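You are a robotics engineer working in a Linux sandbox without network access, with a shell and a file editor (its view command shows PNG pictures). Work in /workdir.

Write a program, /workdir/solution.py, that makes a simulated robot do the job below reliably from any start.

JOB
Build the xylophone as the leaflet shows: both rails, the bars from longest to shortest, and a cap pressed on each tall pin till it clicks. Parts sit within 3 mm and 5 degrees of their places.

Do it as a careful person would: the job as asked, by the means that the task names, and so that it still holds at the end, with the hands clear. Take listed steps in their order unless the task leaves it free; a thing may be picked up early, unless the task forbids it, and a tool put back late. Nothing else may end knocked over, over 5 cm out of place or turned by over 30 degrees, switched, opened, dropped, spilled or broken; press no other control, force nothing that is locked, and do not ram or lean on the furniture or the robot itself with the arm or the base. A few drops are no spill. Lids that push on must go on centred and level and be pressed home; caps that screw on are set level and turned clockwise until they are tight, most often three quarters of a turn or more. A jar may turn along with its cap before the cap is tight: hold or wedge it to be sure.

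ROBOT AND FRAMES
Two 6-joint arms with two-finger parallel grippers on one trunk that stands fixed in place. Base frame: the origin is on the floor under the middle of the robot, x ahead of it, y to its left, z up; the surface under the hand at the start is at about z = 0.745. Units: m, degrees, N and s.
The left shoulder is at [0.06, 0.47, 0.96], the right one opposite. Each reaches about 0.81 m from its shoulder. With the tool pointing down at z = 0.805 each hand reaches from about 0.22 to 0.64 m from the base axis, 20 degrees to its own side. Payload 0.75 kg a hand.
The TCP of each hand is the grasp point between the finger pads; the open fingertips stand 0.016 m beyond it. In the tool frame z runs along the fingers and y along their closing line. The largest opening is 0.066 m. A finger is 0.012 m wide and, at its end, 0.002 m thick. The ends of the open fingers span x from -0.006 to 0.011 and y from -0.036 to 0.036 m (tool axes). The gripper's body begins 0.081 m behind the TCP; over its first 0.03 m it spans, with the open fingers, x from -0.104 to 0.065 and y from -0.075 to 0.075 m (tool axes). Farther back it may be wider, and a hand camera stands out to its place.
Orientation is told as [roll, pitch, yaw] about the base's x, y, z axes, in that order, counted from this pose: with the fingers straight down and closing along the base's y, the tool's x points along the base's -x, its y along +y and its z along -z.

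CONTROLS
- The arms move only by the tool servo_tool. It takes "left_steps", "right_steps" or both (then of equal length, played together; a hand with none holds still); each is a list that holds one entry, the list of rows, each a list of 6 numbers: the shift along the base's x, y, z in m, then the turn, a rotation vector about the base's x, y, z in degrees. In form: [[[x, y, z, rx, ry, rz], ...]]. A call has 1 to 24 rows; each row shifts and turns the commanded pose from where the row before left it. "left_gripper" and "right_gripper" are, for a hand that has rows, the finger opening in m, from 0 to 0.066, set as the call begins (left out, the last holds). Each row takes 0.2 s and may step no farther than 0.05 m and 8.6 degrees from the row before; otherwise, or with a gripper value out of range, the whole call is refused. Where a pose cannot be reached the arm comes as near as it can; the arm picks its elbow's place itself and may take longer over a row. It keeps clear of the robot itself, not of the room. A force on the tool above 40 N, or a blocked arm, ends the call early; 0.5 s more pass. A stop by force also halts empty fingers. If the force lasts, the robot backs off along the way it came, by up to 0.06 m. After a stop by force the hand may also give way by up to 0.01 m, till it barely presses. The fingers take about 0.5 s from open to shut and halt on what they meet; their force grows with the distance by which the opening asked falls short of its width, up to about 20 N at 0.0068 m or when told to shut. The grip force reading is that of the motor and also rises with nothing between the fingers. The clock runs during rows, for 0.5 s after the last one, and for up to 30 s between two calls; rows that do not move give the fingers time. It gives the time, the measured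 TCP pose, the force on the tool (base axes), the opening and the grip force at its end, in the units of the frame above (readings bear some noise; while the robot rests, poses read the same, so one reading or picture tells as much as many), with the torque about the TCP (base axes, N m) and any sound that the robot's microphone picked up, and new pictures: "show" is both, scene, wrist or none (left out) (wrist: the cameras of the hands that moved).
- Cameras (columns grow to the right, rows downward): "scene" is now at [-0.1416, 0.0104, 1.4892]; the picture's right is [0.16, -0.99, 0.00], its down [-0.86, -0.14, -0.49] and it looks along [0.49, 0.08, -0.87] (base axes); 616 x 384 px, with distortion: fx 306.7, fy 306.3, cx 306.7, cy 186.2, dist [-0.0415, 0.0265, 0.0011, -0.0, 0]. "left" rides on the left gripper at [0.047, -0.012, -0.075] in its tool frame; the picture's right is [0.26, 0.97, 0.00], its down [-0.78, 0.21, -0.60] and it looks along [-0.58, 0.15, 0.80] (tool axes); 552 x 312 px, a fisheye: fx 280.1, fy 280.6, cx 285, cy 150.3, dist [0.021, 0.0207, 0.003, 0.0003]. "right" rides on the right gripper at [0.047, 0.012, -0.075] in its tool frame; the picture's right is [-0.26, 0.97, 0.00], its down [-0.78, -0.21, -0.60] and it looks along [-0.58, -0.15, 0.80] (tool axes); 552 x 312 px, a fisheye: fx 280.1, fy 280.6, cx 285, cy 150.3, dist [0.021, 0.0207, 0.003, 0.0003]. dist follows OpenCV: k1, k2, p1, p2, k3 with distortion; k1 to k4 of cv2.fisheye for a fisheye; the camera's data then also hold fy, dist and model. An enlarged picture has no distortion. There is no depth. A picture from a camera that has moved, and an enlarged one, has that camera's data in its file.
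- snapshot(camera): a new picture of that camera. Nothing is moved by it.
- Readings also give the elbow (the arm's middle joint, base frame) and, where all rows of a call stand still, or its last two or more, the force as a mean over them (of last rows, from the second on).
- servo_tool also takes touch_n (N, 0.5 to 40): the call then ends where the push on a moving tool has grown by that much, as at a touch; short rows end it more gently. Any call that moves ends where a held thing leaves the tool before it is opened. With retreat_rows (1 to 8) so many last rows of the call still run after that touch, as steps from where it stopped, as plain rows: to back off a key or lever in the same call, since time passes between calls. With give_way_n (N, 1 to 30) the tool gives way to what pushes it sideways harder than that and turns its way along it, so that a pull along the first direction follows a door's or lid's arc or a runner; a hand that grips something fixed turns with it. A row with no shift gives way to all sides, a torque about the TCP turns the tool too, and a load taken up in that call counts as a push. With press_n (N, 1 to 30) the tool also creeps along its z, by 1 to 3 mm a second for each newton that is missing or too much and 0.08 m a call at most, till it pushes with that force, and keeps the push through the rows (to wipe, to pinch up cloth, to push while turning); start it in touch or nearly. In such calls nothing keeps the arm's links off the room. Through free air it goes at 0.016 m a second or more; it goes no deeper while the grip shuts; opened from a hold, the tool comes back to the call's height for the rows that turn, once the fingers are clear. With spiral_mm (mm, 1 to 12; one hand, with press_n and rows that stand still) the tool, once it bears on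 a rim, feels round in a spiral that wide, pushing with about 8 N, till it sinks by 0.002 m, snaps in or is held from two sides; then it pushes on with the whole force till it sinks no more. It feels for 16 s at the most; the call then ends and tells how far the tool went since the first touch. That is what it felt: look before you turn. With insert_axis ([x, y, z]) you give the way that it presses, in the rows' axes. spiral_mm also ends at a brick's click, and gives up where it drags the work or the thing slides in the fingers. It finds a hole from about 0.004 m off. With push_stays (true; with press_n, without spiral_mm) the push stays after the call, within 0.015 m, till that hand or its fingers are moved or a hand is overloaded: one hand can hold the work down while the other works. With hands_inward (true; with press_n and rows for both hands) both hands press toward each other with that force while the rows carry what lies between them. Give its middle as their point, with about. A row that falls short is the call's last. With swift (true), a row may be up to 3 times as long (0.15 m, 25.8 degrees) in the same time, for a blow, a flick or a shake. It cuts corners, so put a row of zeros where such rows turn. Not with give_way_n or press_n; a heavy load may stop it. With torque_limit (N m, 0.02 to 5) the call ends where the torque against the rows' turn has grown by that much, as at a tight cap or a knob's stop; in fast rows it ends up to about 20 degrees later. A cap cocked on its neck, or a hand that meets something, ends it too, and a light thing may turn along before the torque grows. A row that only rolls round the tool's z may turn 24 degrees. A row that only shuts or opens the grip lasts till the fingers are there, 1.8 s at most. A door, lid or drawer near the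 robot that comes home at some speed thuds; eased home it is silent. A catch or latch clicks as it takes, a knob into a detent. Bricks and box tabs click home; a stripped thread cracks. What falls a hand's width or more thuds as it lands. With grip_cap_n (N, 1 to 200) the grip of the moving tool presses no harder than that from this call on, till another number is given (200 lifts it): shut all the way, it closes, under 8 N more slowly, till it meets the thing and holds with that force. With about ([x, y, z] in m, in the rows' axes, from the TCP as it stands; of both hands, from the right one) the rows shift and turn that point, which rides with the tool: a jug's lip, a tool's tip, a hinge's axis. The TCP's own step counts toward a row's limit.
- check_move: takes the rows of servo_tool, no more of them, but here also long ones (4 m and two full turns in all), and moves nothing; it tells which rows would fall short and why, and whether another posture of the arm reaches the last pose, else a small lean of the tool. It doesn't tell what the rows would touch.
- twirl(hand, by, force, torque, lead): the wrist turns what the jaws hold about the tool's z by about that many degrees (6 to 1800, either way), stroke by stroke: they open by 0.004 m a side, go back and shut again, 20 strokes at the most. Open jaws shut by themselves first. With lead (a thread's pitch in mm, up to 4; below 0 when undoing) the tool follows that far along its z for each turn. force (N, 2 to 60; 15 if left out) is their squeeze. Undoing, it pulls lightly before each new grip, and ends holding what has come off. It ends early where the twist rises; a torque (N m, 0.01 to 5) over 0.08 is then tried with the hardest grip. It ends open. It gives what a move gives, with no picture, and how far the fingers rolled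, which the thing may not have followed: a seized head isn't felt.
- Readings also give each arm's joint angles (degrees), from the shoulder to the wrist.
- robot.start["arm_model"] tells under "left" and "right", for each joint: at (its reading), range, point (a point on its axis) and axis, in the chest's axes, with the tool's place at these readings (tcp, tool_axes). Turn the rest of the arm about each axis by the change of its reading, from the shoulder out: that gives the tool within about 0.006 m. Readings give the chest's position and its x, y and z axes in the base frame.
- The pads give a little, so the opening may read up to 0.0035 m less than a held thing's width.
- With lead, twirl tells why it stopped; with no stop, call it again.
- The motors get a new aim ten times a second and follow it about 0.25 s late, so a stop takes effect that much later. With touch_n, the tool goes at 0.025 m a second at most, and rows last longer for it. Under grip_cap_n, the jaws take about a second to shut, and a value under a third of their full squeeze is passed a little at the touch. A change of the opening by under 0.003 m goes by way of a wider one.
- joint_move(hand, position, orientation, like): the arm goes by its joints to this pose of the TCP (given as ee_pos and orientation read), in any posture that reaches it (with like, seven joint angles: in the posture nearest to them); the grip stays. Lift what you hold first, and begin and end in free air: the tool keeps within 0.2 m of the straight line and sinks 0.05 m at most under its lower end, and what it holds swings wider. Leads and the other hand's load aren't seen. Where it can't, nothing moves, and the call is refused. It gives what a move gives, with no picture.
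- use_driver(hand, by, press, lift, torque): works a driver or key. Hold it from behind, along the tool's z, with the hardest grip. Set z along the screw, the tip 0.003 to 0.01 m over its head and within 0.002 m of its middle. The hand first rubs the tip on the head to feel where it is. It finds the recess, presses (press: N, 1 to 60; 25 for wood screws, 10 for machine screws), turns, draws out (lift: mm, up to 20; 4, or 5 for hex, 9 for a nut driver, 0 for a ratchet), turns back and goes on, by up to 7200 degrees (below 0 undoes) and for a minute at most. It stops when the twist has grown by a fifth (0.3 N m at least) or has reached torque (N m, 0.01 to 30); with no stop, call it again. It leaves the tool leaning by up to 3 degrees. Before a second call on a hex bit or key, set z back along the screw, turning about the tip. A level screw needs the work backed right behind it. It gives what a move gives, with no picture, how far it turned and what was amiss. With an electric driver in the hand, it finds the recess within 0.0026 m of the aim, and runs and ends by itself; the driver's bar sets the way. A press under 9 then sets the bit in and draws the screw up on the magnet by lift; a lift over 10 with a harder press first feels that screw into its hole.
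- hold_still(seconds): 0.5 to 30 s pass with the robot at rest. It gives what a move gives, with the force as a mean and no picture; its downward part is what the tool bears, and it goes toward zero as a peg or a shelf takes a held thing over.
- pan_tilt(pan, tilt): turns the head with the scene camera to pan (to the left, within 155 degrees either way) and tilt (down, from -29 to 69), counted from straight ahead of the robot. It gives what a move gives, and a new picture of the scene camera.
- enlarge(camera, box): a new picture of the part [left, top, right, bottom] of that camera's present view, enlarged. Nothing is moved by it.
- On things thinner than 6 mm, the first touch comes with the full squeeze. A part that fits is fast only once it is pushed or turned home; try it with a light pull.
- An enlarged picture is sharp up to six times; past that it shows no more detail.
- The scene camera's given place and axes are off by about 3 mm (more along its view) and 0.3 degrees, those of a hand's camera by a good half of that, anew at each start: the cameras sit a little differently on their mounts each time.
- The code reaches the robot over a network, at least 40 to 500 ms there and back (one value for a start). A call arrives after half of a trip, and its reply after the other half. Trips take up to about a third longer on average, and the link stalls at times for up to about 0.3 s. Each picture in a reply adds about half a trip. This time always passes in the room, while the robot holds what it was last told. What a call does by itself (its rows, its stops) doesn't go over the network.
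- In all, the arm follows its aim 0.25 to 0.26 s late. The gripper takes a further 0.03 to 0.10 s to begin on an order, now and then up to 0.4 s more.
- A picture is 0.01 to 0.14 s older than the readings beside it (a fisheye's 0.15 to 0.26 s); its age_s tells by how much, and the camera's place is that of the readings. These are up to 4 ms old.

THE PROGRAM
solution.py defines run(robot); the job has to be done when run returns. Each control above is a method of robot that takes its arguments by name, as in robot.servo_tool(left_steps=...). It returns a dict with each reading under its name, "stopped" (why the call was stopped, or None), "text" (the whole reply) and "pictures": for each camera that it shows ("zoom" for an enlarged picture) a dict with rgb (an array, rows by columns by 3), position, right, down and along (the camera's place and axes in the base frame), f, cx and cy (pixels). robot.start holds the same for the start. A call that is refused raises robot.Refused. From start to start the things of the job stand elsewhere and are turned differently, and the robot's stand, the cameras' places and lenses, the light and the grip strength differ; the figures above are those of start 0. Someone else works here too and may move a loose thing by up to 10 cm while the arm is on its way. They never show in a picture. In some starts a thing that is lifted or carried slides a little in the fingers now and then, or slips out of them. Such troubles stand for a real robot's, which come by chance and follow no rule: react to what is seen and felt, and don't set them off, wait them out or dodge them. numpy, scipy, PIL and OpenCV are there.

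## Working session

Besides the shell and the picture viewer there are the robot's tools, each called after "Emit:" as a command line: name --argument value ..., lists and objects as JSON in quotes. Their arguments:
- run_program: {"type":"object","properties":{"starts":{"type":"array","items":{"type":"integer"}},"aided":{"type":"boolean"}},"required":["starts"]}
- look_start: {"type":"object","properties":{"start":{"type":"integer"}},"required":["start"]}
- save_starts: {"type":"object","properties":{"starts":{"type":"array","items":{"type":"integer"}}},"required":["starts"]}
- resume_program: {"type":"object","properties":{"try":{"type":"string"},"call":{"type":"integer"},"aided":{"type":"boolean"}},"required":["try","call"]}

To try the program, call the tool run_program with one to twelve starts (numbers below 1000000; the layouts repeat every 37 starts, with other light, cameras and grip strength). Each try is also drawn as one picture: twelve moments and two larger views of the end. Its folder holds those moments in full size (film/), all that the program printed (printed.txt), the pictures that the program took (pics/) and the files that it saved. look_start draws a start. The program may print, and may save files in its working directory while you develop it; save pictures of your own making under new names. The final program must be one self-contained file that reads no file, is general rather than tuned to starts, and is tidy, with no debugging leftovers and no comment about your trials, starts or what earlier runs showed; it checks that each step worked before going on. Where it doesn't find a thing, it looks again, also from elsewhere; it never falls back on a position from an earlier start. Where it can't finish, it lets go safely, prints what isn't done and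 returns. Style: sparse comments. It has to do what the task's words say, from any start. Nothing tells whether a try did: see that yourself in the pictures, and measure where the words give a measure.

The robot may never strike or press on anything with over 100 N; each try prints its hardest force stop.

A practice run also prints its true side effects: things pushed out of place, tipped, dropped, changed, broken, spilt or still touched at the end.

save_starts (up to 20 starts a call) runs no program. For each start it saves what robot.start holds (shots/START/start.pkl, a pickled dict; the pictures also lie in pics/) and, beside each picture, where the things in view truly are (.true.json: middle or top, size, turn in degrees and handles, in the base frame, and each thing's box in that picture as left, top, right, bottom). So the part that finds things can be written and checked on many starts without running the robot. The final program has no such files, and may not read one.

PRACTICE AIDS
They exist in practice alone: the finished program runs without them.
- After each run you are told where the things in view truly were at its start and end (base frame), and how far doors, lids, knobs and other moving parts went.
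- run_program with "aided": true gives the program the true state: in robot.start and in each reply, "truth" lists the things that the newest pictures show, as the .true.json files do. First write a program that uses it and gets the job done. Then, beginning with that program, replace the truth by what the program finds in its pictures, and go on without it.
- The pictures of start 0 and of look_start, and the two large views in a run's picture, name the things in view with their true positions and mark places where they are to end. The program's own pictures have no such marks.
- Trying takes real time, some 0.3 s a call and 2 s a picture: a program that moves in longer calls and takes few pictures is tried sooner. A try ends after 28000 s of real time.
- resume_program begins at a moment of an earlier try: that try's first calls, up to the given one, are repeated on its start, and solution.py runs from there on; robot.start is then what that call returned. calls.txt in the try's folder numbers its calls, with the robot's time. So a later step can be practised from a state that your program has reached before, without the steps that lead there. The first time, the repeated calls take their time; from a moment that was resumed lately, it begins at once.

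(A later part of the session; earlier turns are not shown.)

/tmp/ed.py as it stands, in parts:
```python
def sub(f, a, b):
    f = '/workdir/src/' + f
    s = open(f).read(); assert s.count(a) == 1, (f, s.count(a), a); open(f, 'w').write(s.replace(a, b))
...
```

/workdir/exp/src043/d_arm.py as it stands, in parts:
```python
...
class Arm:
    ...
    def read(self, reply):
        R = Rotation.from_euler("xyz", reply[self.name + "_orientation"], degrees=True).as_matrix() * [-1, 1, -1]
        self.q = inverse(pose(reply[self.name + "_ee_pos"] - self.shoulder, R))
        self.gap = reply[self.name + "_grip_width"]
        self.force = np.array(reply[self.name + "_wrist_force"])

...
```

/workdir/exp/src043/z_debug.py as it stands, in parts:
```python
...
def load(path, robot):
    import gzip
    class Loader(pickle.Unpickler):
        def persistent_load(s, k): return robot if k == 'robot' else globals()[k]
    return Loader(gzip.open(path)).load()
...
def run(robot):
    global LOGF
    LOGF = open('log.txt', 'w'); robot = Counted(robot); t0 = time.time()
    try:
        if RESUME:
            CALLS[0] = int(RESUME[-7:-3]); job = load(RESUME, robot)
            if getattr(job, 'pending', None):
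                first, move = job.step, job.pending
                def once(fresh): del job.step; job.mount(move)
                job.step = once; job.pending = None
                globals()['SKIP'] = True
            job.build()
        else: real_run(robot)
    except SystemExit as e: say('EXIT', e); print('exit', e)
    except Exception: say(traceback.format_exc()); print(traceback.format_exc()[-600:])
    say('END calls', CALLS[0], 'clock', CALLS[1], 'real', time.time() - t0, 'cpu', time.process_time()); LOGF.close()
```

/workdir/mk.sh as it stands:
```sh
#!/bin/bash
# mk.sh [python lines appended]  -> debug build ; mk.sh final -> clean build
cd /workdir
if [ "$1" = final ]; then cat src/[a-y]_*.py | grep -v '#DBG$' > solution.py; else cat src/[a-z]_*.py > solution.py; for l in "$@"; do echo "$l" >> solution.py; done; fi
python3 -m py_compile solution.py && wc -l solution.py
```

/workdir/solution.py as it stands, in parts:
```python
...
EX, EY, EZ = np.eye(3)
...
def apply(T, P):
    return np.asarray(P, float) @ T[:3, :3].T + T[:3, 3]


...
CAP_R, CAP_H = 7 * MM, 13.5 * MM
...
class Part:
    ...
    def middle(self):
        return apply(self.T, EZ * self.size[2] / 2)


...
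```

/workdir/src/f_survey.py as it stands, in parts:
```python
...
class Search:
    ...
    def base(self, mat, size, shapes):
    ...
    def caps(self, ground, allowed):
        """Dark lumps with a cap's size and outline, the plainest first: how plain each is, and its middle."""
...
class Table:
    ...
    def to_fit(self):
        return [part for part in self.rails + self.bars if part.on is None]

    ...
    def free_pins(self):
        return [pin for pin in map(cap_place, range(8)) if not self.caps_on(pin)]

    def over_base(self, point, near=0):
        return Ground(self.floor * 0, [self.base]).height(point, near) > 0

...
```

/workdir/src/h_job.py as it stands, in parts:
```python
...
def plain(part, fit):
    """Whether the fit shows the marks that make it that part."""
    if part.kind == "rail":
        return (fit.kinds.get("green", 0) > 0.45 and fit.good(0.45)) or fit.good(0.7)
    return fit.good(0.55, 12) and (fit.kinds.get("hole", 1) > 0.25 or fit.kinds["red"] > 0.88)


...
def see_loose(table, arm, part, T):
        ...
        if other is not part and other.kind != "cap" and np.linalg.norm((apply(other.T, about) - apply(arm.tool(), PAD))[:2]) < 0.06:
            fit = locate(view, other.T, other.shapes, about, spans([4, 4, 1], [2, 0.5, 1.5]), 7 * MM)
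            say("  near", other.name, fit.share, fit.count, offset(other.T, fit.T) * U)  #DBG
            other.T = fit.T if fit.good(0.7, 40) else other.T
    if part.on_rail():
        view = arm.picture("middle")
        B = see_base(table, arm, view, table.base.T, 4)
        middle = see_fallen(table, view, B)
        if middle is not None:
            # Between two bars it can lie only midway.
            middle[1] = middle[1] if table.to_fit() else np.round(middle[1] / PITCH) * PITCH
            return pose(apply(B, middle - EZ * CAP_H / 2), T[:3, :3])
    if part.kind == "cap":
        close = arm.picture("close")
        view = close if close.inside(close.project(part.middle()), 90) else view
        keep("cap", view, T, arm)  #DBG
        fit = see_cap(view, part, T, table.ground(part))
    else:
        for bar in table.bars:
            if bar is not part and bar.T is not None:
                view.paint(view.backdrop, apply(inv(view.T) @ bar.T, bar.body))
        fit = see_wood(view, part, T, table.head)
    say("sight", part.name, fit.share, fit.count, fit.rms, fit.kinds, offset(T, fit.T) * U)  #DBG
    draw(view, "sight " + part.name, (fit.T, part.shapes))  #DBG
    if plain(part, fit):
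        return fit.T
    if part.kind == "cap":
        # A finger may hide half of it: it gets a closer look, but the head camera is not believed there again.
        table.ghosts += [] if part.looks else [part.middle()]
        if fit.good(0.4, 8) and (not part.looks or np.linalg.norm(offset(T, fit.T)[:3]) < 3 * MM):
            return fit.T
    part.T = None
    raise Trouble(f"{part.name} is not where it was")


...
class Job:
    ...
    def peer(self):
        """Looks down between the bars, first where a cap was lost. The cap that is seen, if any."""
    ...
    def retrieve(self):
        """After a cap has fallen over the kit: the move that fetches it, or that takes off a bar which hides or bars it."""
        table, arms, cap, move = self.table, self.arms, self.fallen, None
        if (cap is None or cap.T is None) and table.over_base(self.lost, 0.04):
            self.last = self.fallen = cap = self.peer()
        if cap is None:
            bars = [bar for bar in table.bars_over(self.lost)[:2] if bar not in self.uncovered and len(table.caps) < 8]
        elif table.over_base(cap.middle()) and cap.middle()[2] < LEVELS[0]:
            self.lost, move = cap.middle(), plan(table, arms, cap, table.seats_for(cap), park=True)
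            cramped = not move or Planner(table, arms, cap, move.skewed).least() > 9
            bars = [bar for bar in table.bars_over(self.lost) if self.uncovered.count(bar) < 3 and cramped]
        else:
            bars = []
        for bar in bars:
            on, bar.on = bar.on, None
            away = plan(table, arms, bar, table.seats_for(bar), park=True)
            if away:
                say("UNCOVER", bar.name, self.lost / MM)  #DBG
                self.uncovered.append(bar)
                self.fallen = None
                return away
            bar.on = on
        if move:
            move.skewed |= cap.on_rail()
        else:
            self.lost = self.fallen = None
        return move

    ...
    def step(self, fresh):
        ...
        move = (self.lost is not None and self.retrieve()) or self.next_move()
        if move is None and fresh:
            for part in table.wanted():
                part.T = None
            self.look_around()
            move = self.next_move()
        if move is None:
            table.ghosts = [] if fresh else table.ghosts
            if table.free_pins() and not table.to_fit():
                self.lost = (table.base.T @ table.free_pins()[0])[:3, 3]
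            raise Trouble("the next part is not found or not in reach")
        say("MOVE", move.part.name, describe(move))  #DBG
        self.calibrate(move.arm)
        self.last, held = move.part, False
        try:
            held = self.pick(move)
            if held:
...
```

```bash
cd /workdir && sed -i 's/^            CALLS\[0\] = int(RESUME\[-7:-3\]); job = load(RESUME, robot)$/&\n            if not hasattr(job, "fallen"): job.fallen, job.uncovered = None, []/' src/z_debug.py && ./mk.sh 'RESUME="/workdir/runs/043_start413/state0395.gz"' 'STOP=lambda j: j.lost is None'
```

```text
2423 solution.py
```

Emit:
resume_program --try "043_start413" --call 395

```text
start 413: the program ran to its end; ended at 718 s after 72 calls; force stops 0; side effects: none; picture: runs/044_start413/film.png
truly, at the start (base frame, m): xylophone base middle [0.534, 0.004, 0.772], turned -92.0 degrees; walnut pin rail middle [0.364, 0.01, 0.776], turned -92.0 degrees; maple pin rail middle [0.417, 0.008, 0.771], turned -92.0 degrees; longest padauk bar middle [0.604, 0.302, 0.762], turned -92.0 degrees; second padauk bar middle [0.49, 0.302, 0.762], turned -92.0 degrees; third padauk bar middle [0.549, 0.36, 0.762], turned -93.0 degrees; fourth padauk bar middle [0.433, 0.296, 0.762], turned -92.0 degrees; fifth padauk bar middle [0.536, -0.297, 0.762], turned 158.0 degrees; sixth padauk bar middle [0.296, -0.33, 0.762], turned -79.0 degrees; seventh padauk bar middle [0.65, -0.318, 0.756], turned -100.0 degrees; shortest padauk bar middle [0.465, -0.402, 0.758], turned -2.0 degrees; pin cap middle [0.289, 0.074, 0.752], turned 90.0 degrees; pin cap middle [0.405, 0.445, 0.752], turned -98.0 degrees; pin cap middle [0.332, 0.365, 0.763], turned 147.0 degrees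; pin cap middle [0.315, 0.034, 0.763], turned -70.0 degrees; pin cap middle [0.282, -0.195, 0.752], turned -4.0 degrees
truly, at the end (base frame, m): xylophone base middle [0.534, 0.004, 0.772], turned -92.0 degrees; walnut pin rail middle [0.493, 0.006, 0.794], turned -89.0 degrees; maple pin rail middle [0.576, 0.003, 0.789], turned -95.0 degrees; longest padauk bar middle [0.539, 0.151, 0.8], turned -2.0 degrees; second padauk bar middle [0.538, 0.109, 0.8], turned 178.0 degrees; third padauk bar middle [0.536, 0.067, 0.8], turned 179.0 degrees; fourth padauk bar middle [0.535, 0.025, 0.8], turned -2.0 degrees; fifth padauk bar middle [0.534, -0.017, 0.8], turned 178.0 degrees; sixth padauk bar middle [0.532, -0.058, 0.8], turned 178.0 degrees; seventh padauk bar middle [0.532, -0.1, 0.8], turned 178.0 degrees; shortest padauk bar middle [0.529, -0.143, 0.8], turned 179.0 degrees; pin cap middle [0.289, 0.074, 0.752], turned 90.0 degrees; pin cap middle [0.405, 0.445, 0.752], turned -98.0 degrees; pin cap middle [0.332, 0.365, 0.763], turned 147.0 degrees; pin cap middle [0.315, 0.034, 0.763], turned -70.0 degrees; pin cap middle [0.282, -0.195, 0.752], turned -4.0 degrees
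exit stop
```

```bash
cd /workdir && d=$(ls -d runs/044* | tail -1) && echo $d && grep -vE "^orient|^travel" $d/log.txt | cut -c1-150 | head -60
```

```text
runs/044_start413
base 0.79 317 0.43 bra:0.57 hol:0.50 map:0.43 red:0.90 wal:0.56 woo:0.81 [0.4 0.8 1.9 0.1 0.0 0.2]
  pic 1 base
  fallen 0.91 [-32.5 -125.3 43.2]
UNCOVER bar 7 [494.8 -120.6 799.2]
MOVE bar 7 right from 0.528,-0.101,0.794 t0 to 0.38,0.01,105 u0 z9 l18 c4 gap38 call398 t609
sight bar 7 0.84 68 0.39 hol:0.46 red:1.00 [0.3 0.1 0.3 0.7 -0.2 0.1]
  pic 2 sight bar 7
  down 5.44 [-8.3 -7.9 2.6]
  at grip 1.43 [-1.4 0.3 2.0 -0.2 -0.1 -0.2]
  gripped 24.90 [-1.7 0.3 2.1 -0.1 -0.0 -0.3]
held 0.92 86 0.43 hol:0.92 red:0.93 [0.2 -0.1 0.2 0.5 0.0 -0.0] gap 24.90
  pic 3 held
held 0.96 90 0.38 hol:1.00 red:0.94 [-0.1 -0.0 0.1 0.5 0.2 0.1] gap 24.90
  put down [0.2 -0.3 1.9 -0.1 -0.2 -0.0]
base 0.78 348 0.43 bra:0.72 gre:0.70 hol:0.54 map:0.12 red:0.93 wal:0.66 woo:1.00 [-0.2 0.2 0.4 0.0 0.1 0.1]
  pic 4 base
  fallen 0.94 [-33.3 -125.8 43.0]
MOVE a cap right from 0.494,-0.121,0.792 t0 to 0.42,0.04,80 u-3 z10 l14 c7 gap26 call420 t646
base 0.76 290 0.52 bra:0.52 gre:0.95 hol:0.33 map:0.41 red:0.88 wal:0.71 woo:0.85 [0.2 -0.4 0.3 -0.1 0.0 -0.1]
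  pic 5 base
  fallen 0.96 [-33.4 -125.8 42.8]
  down 2.25 [-6.6 -6.1 1.8]
  at grip 0.57 [-0.4 -0.5 0.6 -0.6 0.1 0.2]
  gripped 13.10 [-0.9 -1.6 2.8 0.0 0.2 0.3]
  put down [0.3 -1.0 1.2 -0.2 -0.2 -0.2]
MOVE bar 7 right from 0.376,0.008,0.756 t0 to seat u-36 z9 l18 c2 gap38 call438 t674
sight bar 7 1.00 89 0.17 hol:1.00 red:1.00 [0.5 0.0 0.4 -0.2 -0.1 0.1]
  pic 6 sight bar 7
  down 0.68 [0.2 0.7 3.4]
  at grip 0.61 [0.3 0.2 0.6 0.0 0.1 0.1]
  gripped 25.10 [0.4 0.3 0.8 -0.1 0.3 0.2]
held 0.92 84 0.38 hol:0.75 red:1.00 [-0.6 -0.1 -0.2 -0.7 -0.7 -0.1] gap 25.10
  pic 7 held
held 0.90 82 0.33 hol:0.75 red:0.97 [-0.3 -0.1 -0.4 -0.2 -0.5 0.0] gap 25.10
  base others 0.57 0.56
base 0.61 235 0.51 bra:0.30 gre:0.00 hol:0.53 map:0.06 red:0.69 wal:0.61 woo:0.96 [0.0 -0.6 -0.3 -0.0 0.1 0.2]
  pic 8 base
  misses [-0.3 0.1 36.6 -0.3 0.0 37.3]
  hover 0.17 [-0.1 0.0 26.2 -0.1 0.1 26.5]
held 0.93 86 0.40 hol:0.79 red:1.00 [-0.0 0.2 0.1 -0.2 0.1 -0.1] gap 25.10
  base others 0.58 0.56
base 0.62 238 0.50 bra:0.26 gre:0.00 hol:0.62 map:0.11 red:0.72 wal:0.41 woo:0.97 [0.1 -0.0 -0.6 0.0 0.0 -0.0]
  pic 9 base
  misses [-0.3 0.2 26.9 -0.3 0.1 27.1]
  hover 0.82 [0.1 0.0 22.4 0.1 0.1 22.3]
  thread [-0.2 -0.7 13.1 -0.3 -1.2 12.9]
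held 0.96 87 0.37 hol:0.86 red:1.00 [-0.0 0.0 -0.1 0.1 -0.1 -0.0] gap 25.10
  base others 0.59 0.59
base 0.62 226 0.46 bra:0.35 hol:0.50 map:0.05 red:0.72 wal:0.00 woo:1.00 [-0.1 0.4 0.5 0.1 0.0 0.1]
  pic 10 base
  misses [-0.1 -1.1 12.5 -0.1 -1.7 12.4]
  sway 2.50 [-0.4 -0.6 3.4 -0.5 -0.7 0.1]
held 0.88 80 0.33 hol:0.64 red:0.98 [-0.1 0.0 -0.2 0.2 -0.6 -0.1] gap 25.10
  base others 0.58 0.59
base 0.62 200 0.47 bra:0.21 hol:0.53 map:0.00 red:0.72 wal:0.00 woo:0.97 [-0.0 0.0 0.1 0.0 0.0 -0.1]
  pic 11 base
  misses [-0.4 -0.5 3.1 -0.5 -0.7 0.6]
held 0.90 83 0.37 hol:0.69 red:1.00 [0.1 -0.0 0.1 0.1 -0.1 -0.0] gap 25.10
base 0.67 213 0.54 bra:0.28 hol:0.72 map:0.13 red:0.74 wal:0.17 woo:0.97 [-0.0 0.1 0.1 -0.0 0.0 0.1]
  pic 12 base
```

```bash
cd /workdir && cat > /tmp/e1.py <<'EOF'
exec(open('/workdir/exp/ed.py').read())
sub('h_job.py','''        if (cap is None or cap.T is None) and table.over_base(self.lost, 0.04):
            self.last = self.fallen = cap = self.peer()
''','''        if cap is None or cap.T is None:
            self.last = self.fallen = cap = self.peer() if table.over_base(self.lost, 0.04) else None
''')
sub('h_job.py','''            if table.free_pins() and not table.to_fit():''','''            if fresh and table.free_pins() and not table.to_fit():''')
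sub('h_job.py','''            if middle is not None:
                table.caps.append(''','''            if middle is not None and not table.capped(apply(table.base.T, middle)):
                table.caps.append(''')
sub('h_job.py','''    if plain(part, fit):
        return fit.T
    if part.kind == "cap":
''','''    if part.kind == "cap" and table.capped(apply(fit.T, EZ * CAP_H / 2), part):
        table.ghosts.append(part.middle())
    elif plain(part, fit):
        return fit.T
    elif part.kind == "cap":
''')
sub('f_survey.py','''    def over_base(self''','''    def capped(self, point, but=None):
        """Whether a fitted cap stands there."""
        return any(cap.on is not None and cap is not but and np.linalg.norm(cap.middle() - point) < 0.01 for cap in self.caps)

    def over_base(self''')
EOF
python3 /tmp/e1.py && ./mk.sh final && python3 /tmp/lint.py solution.py; python3 /tmp/smoke.py; grep -n "cap.T = None\|part.T = .*None" src/[a-h]*.py; sed -n 112,183p src/d_arm.py
```

```text
2276 solution.py
undefined []
longest line 139 over 140: 0
ok
src/d_arm.py:124:            self.part.T = self.part = None
src/f_survey.py:437:                    part.T = part.on = None
src/f_survey.py:454:                part.T = part.T if part.kind == "bar" and part.sure and search.redness(part) > 0.9 else None
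src/g_plan.py:243:        square, part.T = None, pose(part.middle() - EZ * CAP_H / 2)
src/h_job.py:199:    part.T = None
src/h_job.py:331:            part.T = None
src/h_job.py:435:            part.T = None
src/h_job.py:634:            part.T = None
src/h_job.py:712:                part.T = None

    def joints(self, T):
        return inverse(shifted(T, -self.shoulder - self.error[6:])) - self.error[:6]

    def send(self, rows, **options):
        """Plays rows; False if they ended early or fell short."""
        reply = self.robot.servo_tool(**{self.name + "_steps": [[[float(v) for v in row] for row in rows]]}, **options)
        self.read(reply)
        self.listen(reply)
        self.lead = self.lead * 0 if reply["stopped"] else np.clip(self.lead, -BAND, BAND)
        if reply["stopped"] or reply.get("heard") or "out of reach" in reply["text"]: say("   !!", str(reply["stopped"])[18:80], reply.get("heard"), [l[50:150] for l in reply["text"].splitlines() if "out of reach" in l])  #DBG
        if self.part and self.gap < self.width - max(0.0035, 0.3 * self.width):
            self.part.T = self.part = None
            raise Trouble("the part slipped out of the fingers")
        return not reply["stopped"] and "out of reach" not in reply["text"]

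    def drive(self, waypoints, gap=None, loaded=False, load=0.0):
        """Plays joint waypoints, each joint led by its friction and by load. Loaded: something may hold the hand back."""
        waypoints = [np.clip(q, LOW, HIGH) for q in waypoints]
        options = {} if gap is None else {self.name + "_gripper": float(gap)}
        while waypoints:
            start, turn, lead, rows = self.q, self.q, self.lead, []
            last = lead_pose(start, lead)
            while waypoints and len(rows) < 20:
                q = waypoints.pop(0)
                going = np.abs(q - turn) > 0.025 * DEG
                lead = np.where(going, BAND * np.sign(q - turn), np.clip(lead, -BAND, BAND))
                turn = np.where(going, q, turn)
                T = lead_pose(q, lead + load)
                row = np.r_[T[:3, 3] - last[:3, 3], rotvec(T[:3, :3] @ last[:3, :3].T) / DEG]
                n = int(max(np.linalg.norm(row[:3]) / 0.049, np.linalg.norm(row[3:]) / 8.5)) + 1
                rows, last = rows + [row / n] * n, T
            self.swung = np.abs(rows[-1] / [MM, MM, MM, 0.3, 0.3, 0.3]).max() > 8
            if not self.send(rows[:24], **options) or len(rows) > 24:
                return False
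            lag = lead + load + q - self.q
            went = (np.abs(self.q - start) > 0.2 * DEG) & (np.abs(q - start) > 0.2 * DEG)
            self.lead = lag if loaded else np.clip(np.where(went, lead, lag), -BAND, BAND)
            trace("drive", self, lag, loaded)  #DBG
        return True

    def line(self, T, step=0.015, **options):
        here = self.tool()
        w = rotvec(T[:3, :3] @ here[:3, :3].T)
        n = int(max(np.linalg.norm(T[:3, 3] - here[:3, 3]) / step, np.linalg.norm(w) / (4 * DEG))) + 1
        path = [pose(here[:3, 3] + t * (T[:3, 3] - here[:3, 3]), rot(t * w) @ here[:3, :3]) for t in np.arange(1, n + 1) / n]
        return self.drive([self.joints(P) for P in path], **options)

    def bearing(self, force):
        """The lead of the joints that makes the fingertips push down with that force."""
        axes, points, T = chain(self.q)
        return np.cross(axes, apply(T, PAD) - points) @ (-force * EZ) / STIFF

    def feel(self, reach):
        """Presses down lightly and feels round for a hole, up to reach (mm)."""
        self.send([np.zeros(6)] * 2, press_n=6, spiral_mm=reach, insert_axis=[0, 0, -1])
        trace("feel", self, self.lead, True)  #DBG

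    def miss(self, T, marks):
        """How far the marks (points in the tool's axes) are from where they would be at T."""
        return np.linalg.norm((apply(self.tool(), marks) - apply(T, marks)) * [1, 1, 0.5], axis=-1).max()

    def settle(self, T, marks=PAD, within=0.6 * MM, tries=5):
        for _ in range(tries):
            if self.miss(T, marks) < within or self.force[2] > 15:
                break
            self.line(T)
        return self.miss(T, marks)

    def grip(self, gap):
        self.drive([self.q] * 3, gap=gap)
```

```bash
cd /workdir && cp -r src exp/src045 && cp solution.py exp/solution045.py && md5sum solution.py && grep -nE "say\(|draw\(|DBG|checkpoint|trace\(" solution.py | head
```

```text
c6233c9205dd3b2b64007e15f23f64e6  solution.py
```

Emit:
run_program --starts '[27,28,29,30,31,32,33,34,35,36]'

```text
start 27: the program ran to its end; ended at 1015 s after 556 calls; force stops 0; side effects: none; picture: runs/045_start27/film.png
truly, at the start (base frame, m): xylophone base middle [0.535, -0.02, 0.772], turned -90.0 degrees; walnut pin rail middle [0.35, -0.044, 0.776], turned -90.0 degrees; maple pin rail middle [0.418, -0.02, 0.771], turned -90.0 degrees; longest padauk bar middle [0.595, 0.28, 0.762], turned -90.0 degrees; second padauk bar middle [0.528, 0.262, 0.762], turned 70.0 degrees; third padauk bar middle [0.419, 0.409, 0.751], turned 3.0 degrees; fourth padauk bar middle [0.424, 0.269, 0.762], turned -90.0 degrees; fifth padauk bar middle [0.574, -0.407, 0.762], turned 82.0 degrees; sixth padauk bar middle [0.424, -0.302, 0.762], turned -90.0 degrees; seventh padauk bar middle [0.653, -0.376, 0.759], turned 72.0 degrees; shortest padauk bar middle [0.335, -0.354, 0.762], turned 99.0 degrees; pin cap middle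 [0.382, 0.071, 0.763], turned 104.0 degrees; pin cap middle [0.304, -0.061, 0.763], turned -169.0 degrees; pin cap middle [0.287, 0.25, 0.752], turned 19.0 degrees; pin cap middle [0.384, 0.208, 0.763], turned 179.0 degrees; pin cap middle [0.585, -0.265, 0.763], turned 39.0 degrees
truly, at the end (base frame, m): xylophone base middle [0.533, -0.02, 0.772], turned -90.0 degrees; walnut pin rail middle [0.492, -0.02, 0.794], turned -88.0 degrees; maple pin rail middle [0.574, -0.02, 0.789], turned -93.0 degrees; longest padauk bar middle [0.534, 0.126, 0.8], turned -1.0 degrees; second padauk bar middle [0.533, 0.084, 0.8], turned 180.0 degrees; third padauk bar middle [0.533, 0.043, 0.8], turned 180.0 degrees; fourth padauk bar middle [0.533, 0.001, 0.8], turned -1.0 degrees; fifth padauk bar middle [0.532, -0.041, 0.8], turned 0.0 degrees; sixth padauk bar middle [0.532, -0.082, 0.8], turned 180.0 degrees; seventh padauk bar middle [0.531, -0.125, 0.8], turned 0.0 degrees; shortest padauk bar middle [0.531, -0.166, 0.8], turned 0.0 degrees; pin cap middle [0.489, 0.043, 0.813], turned 83.0 degrees; pin cap middle [0.491, 0.001, 0.813], turned -118.0 degrees; pin cap middle [0.486, 0.128, 0.813], turned -160.0 degrees; pin cap middle [0.487, 0.086, 0.813], turned 159.0 degrees; pin cap middle [0.492, -0.041, 0.813], turned -11.0 degrees
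The xylophone is built.

start 28: the program ran to its end; ended at 335 s after 170 calls; force stops 0; side effects: none; picture: runs/045_start28/film.png
truly, at the start (base frame, m): xylophone base middle [0.534, -0.03, 0.772], turned -91.0 degrees; walnut pin rail middle [0.364, -0.026, 0.776], turned -91.0 degrees; maple pin rail middle [0.417, -0.027, 0.771], turned -91.0 degrees; longest padauk bar middle [0.577, 0.332, 0.762], turned 101.0 degrees; second padauk bar middle [0.486, 0.268, 0.762], turned -91.0 degrees; third padauk bar middle [0.422, 0.408, 0.751], turned -178.0 degrees; fourth padauk bar middle [0.429, 0.261, 0.762], turned -91.0 degrees; fifth padauk bar middle [0.532, -0.315, 0.762], turned -91.0 degrees; sixth padauk bar middle [0.426, -0.317, 0.762], turned 80.0 degrees; seventh padauk bar middle [0.627, -0.34, 0.762], turned -107.0 degrees; shortest padauk bar middle [0.475, -0.303, 0.762], turned -91.0 degrees; pin cap middle [0.32, 0.09, 0.763], turned 0.0 degrees; pin cap middle [0.276, 0.027, 0.752], turned -159.0 degrees; pin cap middle [0.599, 0.216, 0.763], turned 127.0 degrees; pin cap middle [0.326, 0.207, 0.763], turned 90.0 degrees; pin cap middle [0.313, -0.458, 0.752], turned -77.0 degrees
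truly, at the end (base frame, m): xylophone base middle [0.534, -0.03, 0.772], turned -91.0 degrees; walnut pin rail middle [0.364, -0.026, 0.776], turned -91.0 degrees; maple pin rail middle [0.458, -0.033, 0.771], turned -88.0 degrees; longest padauk bar middle [0.577, 0.332, 0.762], turned 101.0 degrees; second padauk bar middle [0.486, 0.268, 0.762], turned -91.0 degrees; third padauk bar middle [0.422, 0.408, 0.751], turned -178.0 degrees; fourth padauk bar middle [0.429, 0.261, 0.762], turned -91.0 degrees; fifth padauk bar middle [0.532, -0.315, 0.762], turned -91.0 degrees; sixth padauk bar middle [0.426, -0.317, 0.762], turned 80.0 degrees; seventh padauk bar middle [0.627, -0.34, 0.762], turned -107.0 degrees; shortest padauk bar middle [0.475, -0.303, 0.762], turned -91.0 degrees; pin cap middle [0.32, 0.09, 0.763], turned 0.0 degrees; pin cap middle [0.276, 0.027, 0.752], turned -159.0 degrees; pin cap middle [0.319, -0.025, 0.763], turned -23.0 degrees; pin cap middle [0.326, 0.207, 0.763], turned 90.0 degrees; pin cap middle [0.313, -0.458, 0.752], turned -77.0 degrees
Looking again: the part slipped out of the fingers
Looking again: the next part is not found or not in reach
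Looking again: the next part is not found or not in reach
Looking again: the next part is not found or not in reach
Looking again: the next part is not found or not in reach
Looking again: the next part is not found or not in reach
Looking again: the next part is not found or not in reach
Looking again: the next part is not found or not in reach
Not fitted: the maple rail, the walnut rail, bar 1, bar 2, bar 3, bar 4, bar 5, bar 6, bar 7, bar 8, 8 of the caps

start 29: the program ran to its end; ended at 918 s after 604 calls; force stops 0; side effects: none; picture: runs/045_start29/film.png
truly, at the start (base frame, m): xylophone base middle [0.535, -0.002, 0.772], turned -91.0 degrees; walnut pin rail middle [0.365, 0.003, 0.776], turned -91.0 degrees; maple pin rail middle [0.418, 0.001, 0.771], turned -91.0 degrees; longest padauk bar middle [0.619, 0.319, 0.762], turned 107.0 degrees; second padauk bar middle [0.335, 0.383, 0.762], turned 75.0 degrees; third padauk bar middle [0.545, 0.291, 0.762], turned -91.0 degrees; fourth padauk bar middle [0.426, 0.259, 0.762], turned 0.0 degrees; fifth padauk bar middle [0.531, -0.287, 0.762], turned -91.0 degrees; sixth padauk bar middle [0.417, -0.28, 0.762], turned -91.0 degrees; seventh padauk bar middle [0.614, -0.372, 0.762], turned 108.0 degrees; shortest padauk bar middle [0.353, -0.452, 0.751], turned -12.0 degrees; pin cap middle [0.32, 0.104, 0.763], turned 2.0 degrees; pin cap middle [0.549, 0.396, 0.763], turned -138.0 degrees; pin cap middle [0.433, 0.19, 0.763], turned -154.0 degrees; pin cap middle [0.327, 0.149, 0.763], turned -89.0 degrees; pin cap middle [0.525, -0.408, 0.752], turned 179.0 degrees
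truly, at the end (base frame, m): xylophone base middle [0.535, -0.001, 0.772], turned -91.0 degrees; walnut pin rail middle [0.493, 0.0, 0.794], turned -89.0 degrees; maple pin rail middle [0.576, -0.002, 0.789], turned -94.0 degrees; longest padauk bar middle [0.538, 0.146, 0.8], turned 178.0 degrees; second padauk bar middle [0.537, 0.103, 0.8], turned -1.0 degrees; third padauk bar middle [0.535, 0.062, 0.8], turned -2.0 degrees; fourth padauk bar middle [0.534, 0.02, 0.8], turned 179.0 degrees; fifth padauk bar middle [0.534, -0.022, 0.8], turned 178.0 degrees; sixth padauk bar middle [0.533, -0.064, 0.8], turned 178.0 degrees; seventh padauk bar middle [0.531, -0.106, 0.8], turned 179.0 degrees; shortest padauk bar middle [0.53, -0.149, 0.8], turned 178.0 degrees; pin cap middle [0.492, 0.021, 0.813], turned -59.0 degrees; pin cap middle [0.489, 0.147, 0.813], turned -169.0 degrees; pin cap middle [0.49, 0.105, 0.813], turned -154.0 degrees; pin cap middle [0.491, 0.063, 0.813], turned -150.0 degrees; pin cap middle [0.497, -0.147, 0.813], turned -35.0 degrees
The xylophone is built.

start 30: the program ran to its end; ended at 1007 s after 720 calls; force stops 0; side effects: none; picture: runs/045_start30/film.png
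truly, at the start (base frame, m): xylophone base middle [0.533, -0.028, 0.772], turned -91.0 degrees; walnut pin rail middle [0.285, 0.006, 0.765], turned 90.0 degrees; maple pin rail middle [0.416, -0.026, 0.771], turned -91.0 degrees; longest padauk bar middle [0.478, 0.406, 0.751], turned -9.0 degrees; second padauk bar middle [0.484, 0.269, 0.762], turned -91.0 degrees; third padauk bar middle [0.594, 0.247, 0.762], turned -58.0 degrees; fourth padauk bar middle [0.296, 0.314, 0.758], turned 89.0 degrees; fifth padauk bar middle [0.532, -0.313, 0.762], turned -91.0 degrees; sixth padauk bar middle [0.41, -0.346, 0.762], turned -99.0 degrees; seventh padauk bar middle [0.63, -0.369, 0.762], turned -1.0 degrees; shortest padauk bar middle [0.302, -0.266, 0.762], turned 108.0 degrees; pin cap middle [0.354, 0.034, 0.763], turned 61.0 degrees; pin cap middle [0.317, -0.093, 0.763], turned -154.0 degrees; pin cap middle [0.383, -0.053, 0.763], turned 79.0 degrees; pin cap middle [0.372, 0.078, 0.763], turned 157.0 degrees; pin cap middle [0.493, -0.292, 0.763], turned 45.0 degrees
truly, at the end (base frame, m): xylophone base middle [0.533, -0.028, 0.772], turned -91.0 degrees; walnut pin rail middle [0.491, -0.027, 0.794], turned -88.0 degrees; maple pin rail middle [0.574, -0.029, 0.789], turned -94.0 degrees; longest padauk bar middle [0.535, 0.119, 0.8], turned -2.0 degrees; second padauk bar middle [0.534, 0.076, 0.8], turned -2.0 degrees; third padauk bar middle [0.534, 0.034, 0.8], turned -2.0 degrees; fourth padauk bar middle [0.533, -0.008, 0.8], turned -2.0 degrees; fifth padauk bar middle [0.532, -0.049, 0.8], turned -1.0 degrees; sixth padauk bar middle [0.531, -0.091, 0.8], turned 179.0 degrees; seventh padauk bar middle [0.53, -0.132, 0.8], turned -2.0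 degrees; shortest padauk bar middle [0.53, -0.175, 0.8], turned -1.0 degrees; pin cap middle [0.488, 0.078, 0.813], turned -89.0 degrees; pin cap middle [0.492, -0.048, 0.813], turned -136.0 degrees; pin cap middle [0.489, 0.036, 0.813], turned 8.0 degrees; pin cap middle [0.487, 0.12, 0.813], turned 5.0 degrees; pin cap middle [0.495, -0.174, 0.813], turned -155.0 degrees
Looking again: the part slipped out of the fingers
Looking again: the part slipped out of the fingers
Looking again: the fingers are stopped on their way down
Looking again: the fingers missed bar 4
Looking again: the fingers missed bar 4
The xylophone is built.

start 31: the program ran to its end; ended at 1023 s after 653 calls; force stops 0; side effects: none; picture: runs/045_start31/film.png
truly, at the start (base frame, m): xylophone base middle [0.534, -0.047, 0.772], turned -90.0 degrees; walnut pin rail middle [0.364, -0.047, 0.776], turned -90.0 degrees; maple pin rail middle [0.417, -0.047, 0.771], turned -90.0 degrees; longest padauk bar middle [0.595, 0.253, 0.762], turned -90.0 degrees; second padauk bar middle [0.481, 0.249, 0.762], turned -90.0 degrees; third padauk bar middle [0.538, 0.245, 0.762], turned -90.0 degrees; fourth padauk bar middle [0.376, 0.314, 0.762], turned 108.0 degrees; fifth padauk bar middle [0.536, -0.332, 0.762], turned -90.0 degrees; sixth padauk bar middle [0.415, -0.268, 0.762], turned 4.0 degrees; seventh padauk bar middle [0.586, -0.366, 0.762], turned -97.0 degrees; shortest padauk bar middle [0.357, -0.437, 0.762], turned 3.0 degrees; pin cap middle [0.372, 0.151, 0.763], turned 135.0 degrees; pin cap middle [0.308, 0.151, 0.763], turned 164.0 degrees; pin cap middle [0.313, -0.013, 0.763], turned 168.0 degrees; pin cap middle [0.287, 0.068, 0.752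], turned -21.0 degrees; pin cap middle [0.637, -0.127, 0.763], turned 93.0 degrees
truly, at the end (base frame, m): xylophone base middle [0.533, -0.047, 0.772], turned -90.0 degrees; walnut pin rail middle [0.492, -0.047, 0.794], turned -87.0 degrees; maple pin rail middle [0.575, -0.048, 0.789], turned -93.0 degrees; longest padauk bar middle [0.533, 0.099, 0.8], turned 0.0 degrees; second padauk bar middle [0.533, 0.057, 0.8], turned 180.0 degrees; third padauk bar middle [0.533, 0.016, 0.8], turned 180.0 degrees; fourth padauk bar middle [0.533, -0.027, 0.8], turned 179.0 degrees; fifth padauk bar middle [0.533, -0.069, 0.8], turned 180.0 degrees; sixth padauk bar middle [0.533, -0.11, 0.8], turned 180.0 degrees; seventh padauk bar middle [0.533, -0.152, 0.8], turned 179.0 degrees; shortest padauk bar middle [0.532, -0.194, 0.8], turned 179.0 degrees; pin cap middle [0.485, 0.1, 0.813], turned 105.0 degrees; pin cap middle [0.487, 0.058, 0.813], turned 93.0 degrees; pin cap middle [0.491, -0.026, 0.813], turned -143.0 degrees; pin cap middle [0.489, 0.016, 0.813], turned -112.0 degrees; pin cap middle [0.493, -0.068, 0.813], turned -129.0 degrees
Looking again: the fingers missed bar 7
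Looking again: a cap does not click onto its pin
The xylophone is built.

start 32: the program ran to its end; ended at 913 s after 575 calls; force stops 0; side effects: none; picture: runs/045_start32/film.png
truly, at the start (base frame, m): xylophone base middle [0.526, -0.022, 0.772], turned -91.0 degrees; walnut pin rail middle [0.356, -0.018, 0.776], turned -91.0 degrees; maple pin rail middle [0.409, -0.019, 0.771], turned -91.0 degrees; longest padauk bar middle [0.594, 0.276, 0.762], turned -91.0 degrees; second padauk bar middle [0.48, 0.276, 0.762], turned -91.0 degrees; third padauk bar middle [0.536, 0.27, 0.762], turned -91.0 degrees; fourth padauk bar middle [0.422, 0.27, 0.762], turned -91.0 degrees; fifth padauk bar middle [0.458, -0.427, 0.759], turned 175.0 degrees; sixth padauk bar middle [0.463, -0.298, 0.762], turned 4.0 degrees; seventh padauk bar middle [0.579, -0.301, 0.762], turned -91.0 degrees; shortest padauk bar middle [0.311, -0.27, 0.762], turned -126.0 degrees; pin cap middle [0.31, 0.112, 0.763], turned 44.0 degrees; pin cap middle [0.315, 0.071, 0.763], turned -29.0 degrees; pin cap middle [0.368, 0.41, 0.752], turned 69.0 degrees; pin cap middle [0.311, 0.241, 0.763], turned -156.0 degrees; pin cap middle [0.623, -0.04, 0.763], turned 144.0 degrees
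truly, at the end (base frame, m): xylophone base middle [0.525, -0.022, 0.772], turned -92.0 degrees; walnut pin rail middle [0.483, -0.02, 0.794], turned -89.0 degrees; maple pin rail middle [0.566, -0.023, 0.789], turned -95.0 degrees; longest padauk bar middle [0.529, 0.126, 0.8], turned -2.0 degrees; second padauk bar middle [0.527, 0.084, 0.8], turned -2.0 degrees; third padauk bar middle [0.526, 0.042, 0.8], turned -2.0 degrees; fourth padauk bar middle [0.524, 0.0, 0.8], turned -2.0 degrees; fifth padauk bar middle [0.523, -0.042, 0.8], turned 178.0 degrees; sixth padauk bar middle [0.522, -0.084, 0.8], turned 178.0 degrees; seventh padauk bar middle [0.521, -0.126, 0.8], turned 178.0 degrees; shortest padauk bar middle [0.519, -0.169, 0.8], turned -2.0 degrees; pin cap middle [0.482, 0.043, 0.813], turned -18.0 degrees; pin cap middle [0.483, 0.001, 0.813], turned -91.0 degrees; pin cap middle [0.48, 0.127, 0.813], turned 37.0 degrees; pin cap middle [0.481, 0.085, 0.813], turned 143.0 degrees; pin cap middle [0.483, -0.041, 0.813], turned -108.0 degrees
The xylophone is built.

start 33: the program ran to its end; ended at 1201 s after 735 calls; force stops 0; side effects: none; picture: runs/045_start33/film.png
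truly, at the start (base frame, m): xylophone base middle [0.535, 0.08, 0.772], turned -90.0 degrees; walnut pin rail middle [0.365, 0.08, 0.776], turned -90.0 degrees; maple pin rail middle [0.418, 0.08, 0.771], turned -90.0 degrees; longest padauk bar middle [0.595, 0.38, 0.762], turned -90.0 degrees; second padauk bar middle [0.525, 0.408, 0.762], turned 95.0 degrees; third padauk bar middle [0.316, 0.426, 0.762], turned 102.0 degrees; fourth padauk bar middle [0.452, 0.387, 0.762], turned -102.0 degrees; fifth padauk bar middle [0.538, -0.205, 0.762], turned -90.0 degrees; sixth padauk bar middle [0.424, -0.202, 0.762], turned -90.0 degrees; seventh padauk bar middle [0.595, -0.198, 0.762], turned -90.0 degrees; shortest padauk bar middle [0.481, -0.194, 0.762], turned -90.0 degrees; pin cap middle [0.307, 0.083, 0.763], turned -17.0 degrees; pin cap middle [0.649, 0.292, 0.752], turned 76.0 degrees; pin cap middle [0.664, 0.337, 0.752], turned 166.0 degrees; pin cap middle [0.464, 0.287, 0.763], turned 57.0 degrees; pin cap middle [0.272, 0.154, 0.752], turned 42.0 degrees
truly, at the end (base frame, m): xylophone base middle [0.535, 0.08, 0.772], turned -90.0 degrees; walnut pin rail middle [0.493, 0.08, 0.794], turned -87.0 degrees; maple pin rail middle [0.577, 0.08, 0.789], turned -93.0 degrees; longest padauk bar middle [0.535, 0.227, 0.8], turned 0.0 degrees; second padauk bar middle [0.535, 0.185, 0.8], turned -180.0 degrees; third padauk bar middle [0.535, 0.143, 0.8], turned 0.0 degrees; fourth padauk bar middle [0.535, 0.101, 0.8], turned -180.0 degrees; fifth padauk bar middle [0.535, 0.06, 0.8], turned -180.0 degrees; sixth padauk bar middle [0.535, 0.018, 0.8], turned -180.0 degrees; seventh padauk bar middle [0.535, -0.025, 0.8], turned -180.0 degrees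; shortest padauk bar middle [0.535, -0.066, 0.8], turned -180.0 degrees; pin cap middle [0.494, 0.059, 0.813], turned -78.0 degrees; pin cap middle [0.496, 0.017, 0.813], turned 22.0 degrees; pin cap middle [0.489, 0.185, 0.813], turned 165.0 degrees; pin cap middle [0.49, 0.143, 0.813], turned -122.0 degrees; pin cap middle [0.492, 0.101, 0.813], turned 79.0 degrees
Looking again: the fingers are stopped on their way down
The xylophone is built.

start 34: the program ran to its end; ended at 1040 s after 687 calls; force stops 0; side effects: none; picture: runs/045_start34/film.png
truly, at the start (base frame, m): xylophone base middle [0.535, -0.02, 0.772], turned -90.0 degrees; walnut pin rail middle [0.365, -0.02, 0.776], turned -90.0 degrees; maple pin rail middle [0.418, -0.02, 0.771], turned -90.0 degrees; longest padauk bar middle [0.613, 0.311, 0.762], turned 93.0 degrees; second padauk bar middle [0.481, 0.276, 0.762], turned -90.0 degrees; third padauk bar middle [0.538, 0.273, 0.762], turned -90.0 degrees; fourth padauk bar middle [0.424, 0.269, 0.762], turned -90.0 degrees; fifth padauk bar middle [0.538, -0.305, 0.762], turned -90.0 degrees; sixth padauk bar middle [0.452, -0.45, 0.751], turned 3.0 degrees; seventh padauk bar middle [0.605, -0.345, 0.762], turned 66.0 degrees; shortest padauk bar middle [0.481, -0.294, 0.762], turned -90.0 degrees; pin cap middle [0.286, -0.086, 0.752], turned -33.0 degrees; pin cap middle [0.315, 0.352, 0.763], turned -129.0 degrees; pin cap middle [0.513, 0.391, 0.752], turned -164.0 degrees; pin cap middle [0.437, 0.401, 0.752], turned 72.0 degrees; pin cap middle [0.339, -0.435, 0.752], turned -153.0 degrees
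truly, at the end (base frame, m): xylophone base middle [0.533, -0.021, 0.772], turned -90.0 degrees; walnut pin rail middle [0.491, -0.02, 0.794], turned -88.0 degrees; maple pin rail middle [0.575, -0.021, 0.789], turned -93.0 degrees; longest padauk bar middle [0.534, 0.126, 0.8], turned 180.0 degrees; second padauk bar middle [0.533, 0.084, 0.8], turned 179.0 degrees; third padauk bar middle [0.533, 0.043, 0.8], turned 179.0 degrees; fourth padauk bar middle [0.533, 0.0, 0.8], turned 0.0 degrees; fifth padauk bar middle [0.533, -0.041, 0.8], turned -180.0 degrees; sixth padauk bar middle [0.532, -0.084, 0.8], turned 180.0 degrees; seventh padauk bar middle [0.532, -0.125, 0.8], turned 0.0 degrees; shortest padauk bar middle [0.532, -0.168, 0.8], turned 0.0 degrees; pin cap middle [0.492, -0.041, 0.813], turned 166.0 degrees; pin cap middle [0.485, 0.127, 0.813], turned 170.0 degrees; pin cap middle [0.489, 0.043, 0.813], turned -63.0 degrees; pin cap middle [0.487, 0.085, 0.813], turned 3.0 degrees; pin cap middle [0.497, -0.167, 0.813], turned 164.0 degrees
Looking again: the part slipped out of the fingers
Looking again: bar 6 is not where it was
Looking again: the next part is not found or not in reach
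Looking again: the next part is not found or not in reach
Looking again: the next part is not found or not in reach
Looking again: the next part is not found or not in reach
Looking again: the next part is not found or not in reach
Looking again: the next part is not found or not in reach
Looking again: the next part is not found or not in reach
Looking again: the next part is not found or not in reach
Not fitted: 1 of the caps

start 35: the program ran to its end; ended at 788 s after 456 calls; force stops 0; side effects: none; picture: runs/045_start35/film.png
truly, at the start (base frame, m): xylophone base middle [0.535, -0.02, 0.772], turned -90.0 degrees; walnut pin rail middle [0.365, -0.02, 0.776], turned -90.0 degrees; maple pin rail middle [0.418, -0.02, 0.771], turned -90.0 degrees; longest padauk bar middle [0.595, 0.28, 0.762], turned -90.0 degrees; second padauk bar middle [0.481, 0.276, 0.762], turned -90.0 degrees; third padauk bar middle [0.547, 0.382, 0.762], turned -90.0 degrees; fourth padauk bar middle [0.424, 0.269, 0.762], turned -90.0 degrees; fifth padauk bar middle [0.39, -0.425, 0.76], turned 7.0 degrees; sixth padauk bar middle [0.405, -0.271, 0.762], turned 100.0 degrees; seventh padauk bar middle [0.577, -0.362, 0.762], turned -95.0 degrees; shortest padauk bar middle [0.308, -0.241, 0.762], turned -103.0 degrees; pin cap middle [0.327, 0.181, 0.763], turned 18.0 degrees; pin cap middle [0.552, 0.243, 0.763], turned 154.0 degrees; pin cap middle [0.293, 0.272, 0.752], turned 95.0 degrees; pin cap middle [0.657, 0.215, 0.752], turned -112.0 degrees; pin cap middle [0.276, -0.337, 0.752], turned 35.0 degrees
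truly, at the end (base frame, m): xylophone base middle [0.534, -0.021, 0.772], turned -90.0 degrees; walnut pin rail middle [0.492, -0.021, 0.794], turned -88.0 degrees; maple pin rail middle [0.575, -0.022, 0.789], turned -93.0 degrees; longest padauk bar middle [0.535, 0.126, 0.8], turned 0.0 degrees; second padauk bar middle [0.534, 0.083, 0.8], turned 0.0 degrees; third padauk bar middle [0.534, 0.042, 0.8], turned 180.0 degrees; fourth padauk bar middle [0.533, 0.0, 0.8], turned 0.0 degrees; fifth padauk bar middle [0.533, -0.042, 0.8], turned -180.0 degrees; sixth padauk bar middle [0.532, -0.085, 0.8], turned -180.0 degrees; seventh padauk bar middle [0.532, -0.126, 0.8], turned 0.0 degrees; shortest padauk bar middle [0.532, -0.168, 0.8], turned 0.0 degrees; pin cap middle [0.327, 0.181, 0.763], turned 18.0 degrees; pin cap middle [0.552, 0.243, 0.763], turned 153.0 degrees; pin cap middle [0.293, 0.272, 0.752], turned 95.0 degrees; pin cap middle [0.32, -0.02, 0.763], turned 98.0 degrees; pin cap middle [0.276, -0.337, 0.752], turned 35.0 degrees
Looking again: bar 5 is not where it was
Not fitted: 7 of the caps

start 36: the program ran to its end; ended at 966 s after 647 calls; force stops 0; side effects: none; picture: runs/045_start36/film.png
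truly, at the start (base frame, m): xylophone base middle [0.535, -0.02, 0.772], turned -90.0 degrees; walnut pin rail middle [0.365, -0.02, 0.776], turned -90.0 degrees; maple pin rail middle [0.418, -0.02, 0.771], turned -90.0 degrees; longest padauk bar middle [0.595, 0.28, 0.762], turned -90.0 degrees; second padauk bar middle [0.372, 0.218, 0.762], turned 157.0 degrees; third padauk bar middle [0.653, 0.339, 0.758], turned -99.0 degrees; fourth padauk bar middle [0.357, 0.369, 0.762], turned 117.0 degrees; fifth padauk bar middle [0.538, -0.305, 0.762], turned -90.0 degrees; sixth padauk bar middle [0.41, -0.415, 0.762], turned 100.0 degrees; seventh padauk bar middle [0.622, -0.326, 0.762], turned 127.0 degrees; shortest padauk bar middle [0.481, -0.294, 0.762], turned -90.0 degrees; pin cap middle [0.308, -0.017, 0.763], turned -113.0 degrees; pin cap middle [0.662, 0.227, 0.752], turned -83.0 degrees; pin cap middle [0.51, 0.417, 0.752], turned 4.0 degrees; pin cap middle [0.354, -0.452, 0.752], turned -118.0 degrees; pin cap middle [0.326, -0.255, 0.763], turned -156.0 degrees
truly, at the end (base frame, m): xylophone base middle [0.535, -0.02, 0.772], turned -90.0 degrees; walnut pin rail middle [0.493, -0.019, 0.794], turned -87.0 degrees; maple pin rail middle [0.576, -0.02, 0.789], turned -93.0 degrees; longest padauk bar middle [0.534, 0.127, 0.8], turned 0.0 degrees; second padauk bar middle [0.534, 0.085, 0.8], turned 179.0 degrees; third padauk bar middle [0.534, 0.043, 0.8], turned 0.0 degrees; fourth padauk bar middle [0.534, 0.001, 0.8], turned 0.0 degrees; fifth padauk bar middle [0.534, -0.04, 0.8], turned 180.0 degrees; sixth padauk bar middle [0.534, -0.082, 0.8], turned 0.0 degrees; seventh padauk bar middle [0.534, -0.125, 0.8], turned 180.0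 degrees; shortest padauk bar middle [0.534, -0.167, 0.8], turned 0.0 degrees; pin cap middle [0.494, -0.04, 0.813], turned 98.0 degrees; pin cap middle [0.49, 0.044, 0.813], turned 54.0 degrees; pin cap middle [0.488, 0.086, 0.813], turned -115.0 degrees; pin cap middle [0.492, 0.002, 0.813], turned 116.0 degrees; pin cap middle [0.496, -0.082, 0.813], turned -105.0 degrees
Looking again: the part slipped out of the fingers
Looking again: the part slipped out of the fingers
Looking again: bar 8 is not where it was
The xylophone is built.
```

```bash
cd /workdir; ls runs/045_start35; tail -70 runs/045_start35/calls.txt | awk '{printf "%s:%s:%s ",$1,$2,substr($4,1,3)}'; python3 - <<'EOF'
import glob,os,cv2,numpy as np,json
z=sorted(glob.glob('/workdir/runs/045_start35/pics/*_zoom.png'),key=lambda f:int(os.path.basename(f).split('_')[0]))
ims=[]
for f in z[-36:]:
    im=cv2.resize(cv2.imread(f),(220,220)); d=json.load(open(f[:-4]+'.json')); cv2.putText(im,os.path.basename(f)[:3]+' %.2f %.2f'%tuple(d['position'][:2]),(3,212),0,.5,(0,255,255),1); ims.append(im)
cv2.imwrite('/tmp/m.png',np.vstack([np.hstack(ims[k:k+9]) for k in range(0,36,9)]))
EOF
```

```text
calls.txt
film
film.png
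pics
printed.txt
solution.py
387:640.7:ser 388:642.1:ser 389:644.0:ser 390:649.0:ser 391:651.4:ser 392:651.7:enl 393:652.2:enl 394:657.5:ser 395:660.4:ser 396:660.7:enl 397:661.1:enl 398:666.5:ser 399:670.8:ser 400:671.2:enl 401:671.7:enl 402:677.0:ser 403:681.2:ser 404:681.5:enl 405:682.0:enl 406:687.2:ser 407:688.4:ser 408:688.7:enl 409:689.2:enl 410:694.5:ser 411:695.5:ser 412:695.9:enl 413:696.4:enl 414:701.5:ser 415:702.5:ser 416:702.8:enl 417:703.3:enl 418:708.6:ser 419:709.8:ser 420:710.1:enl 421:710.6:enl 422:715.7:ser 423:719.8:ser 424:720.1:enl 425:720.6:enl 426:725.8:ser 427:730.1:ser 428:730.4:enl 429:730.9:enl 430:736.0:ser 431:737.2:ser 432:737.6:enl 433:738.1:enl 434:743.4:ser 435:744.6:ser 436:744.9:enl 437:745.4:enl 438:750.5:ser 439:754.6:ser 440:754.9:enl 441:755.3:enl 442:760.6:ser 443:764.6:ser 444:765.0:enl 445:765.4:enl 446:770.6:ser 447:771.6:ser 448:771.9:enl 449:772.4:enl 450:777.7:ser 451:778.8:ser 452:779.1:enl 453:779.6:enl 454:781.6:ser 455:786.4:ser 456:788.3:ser 
```

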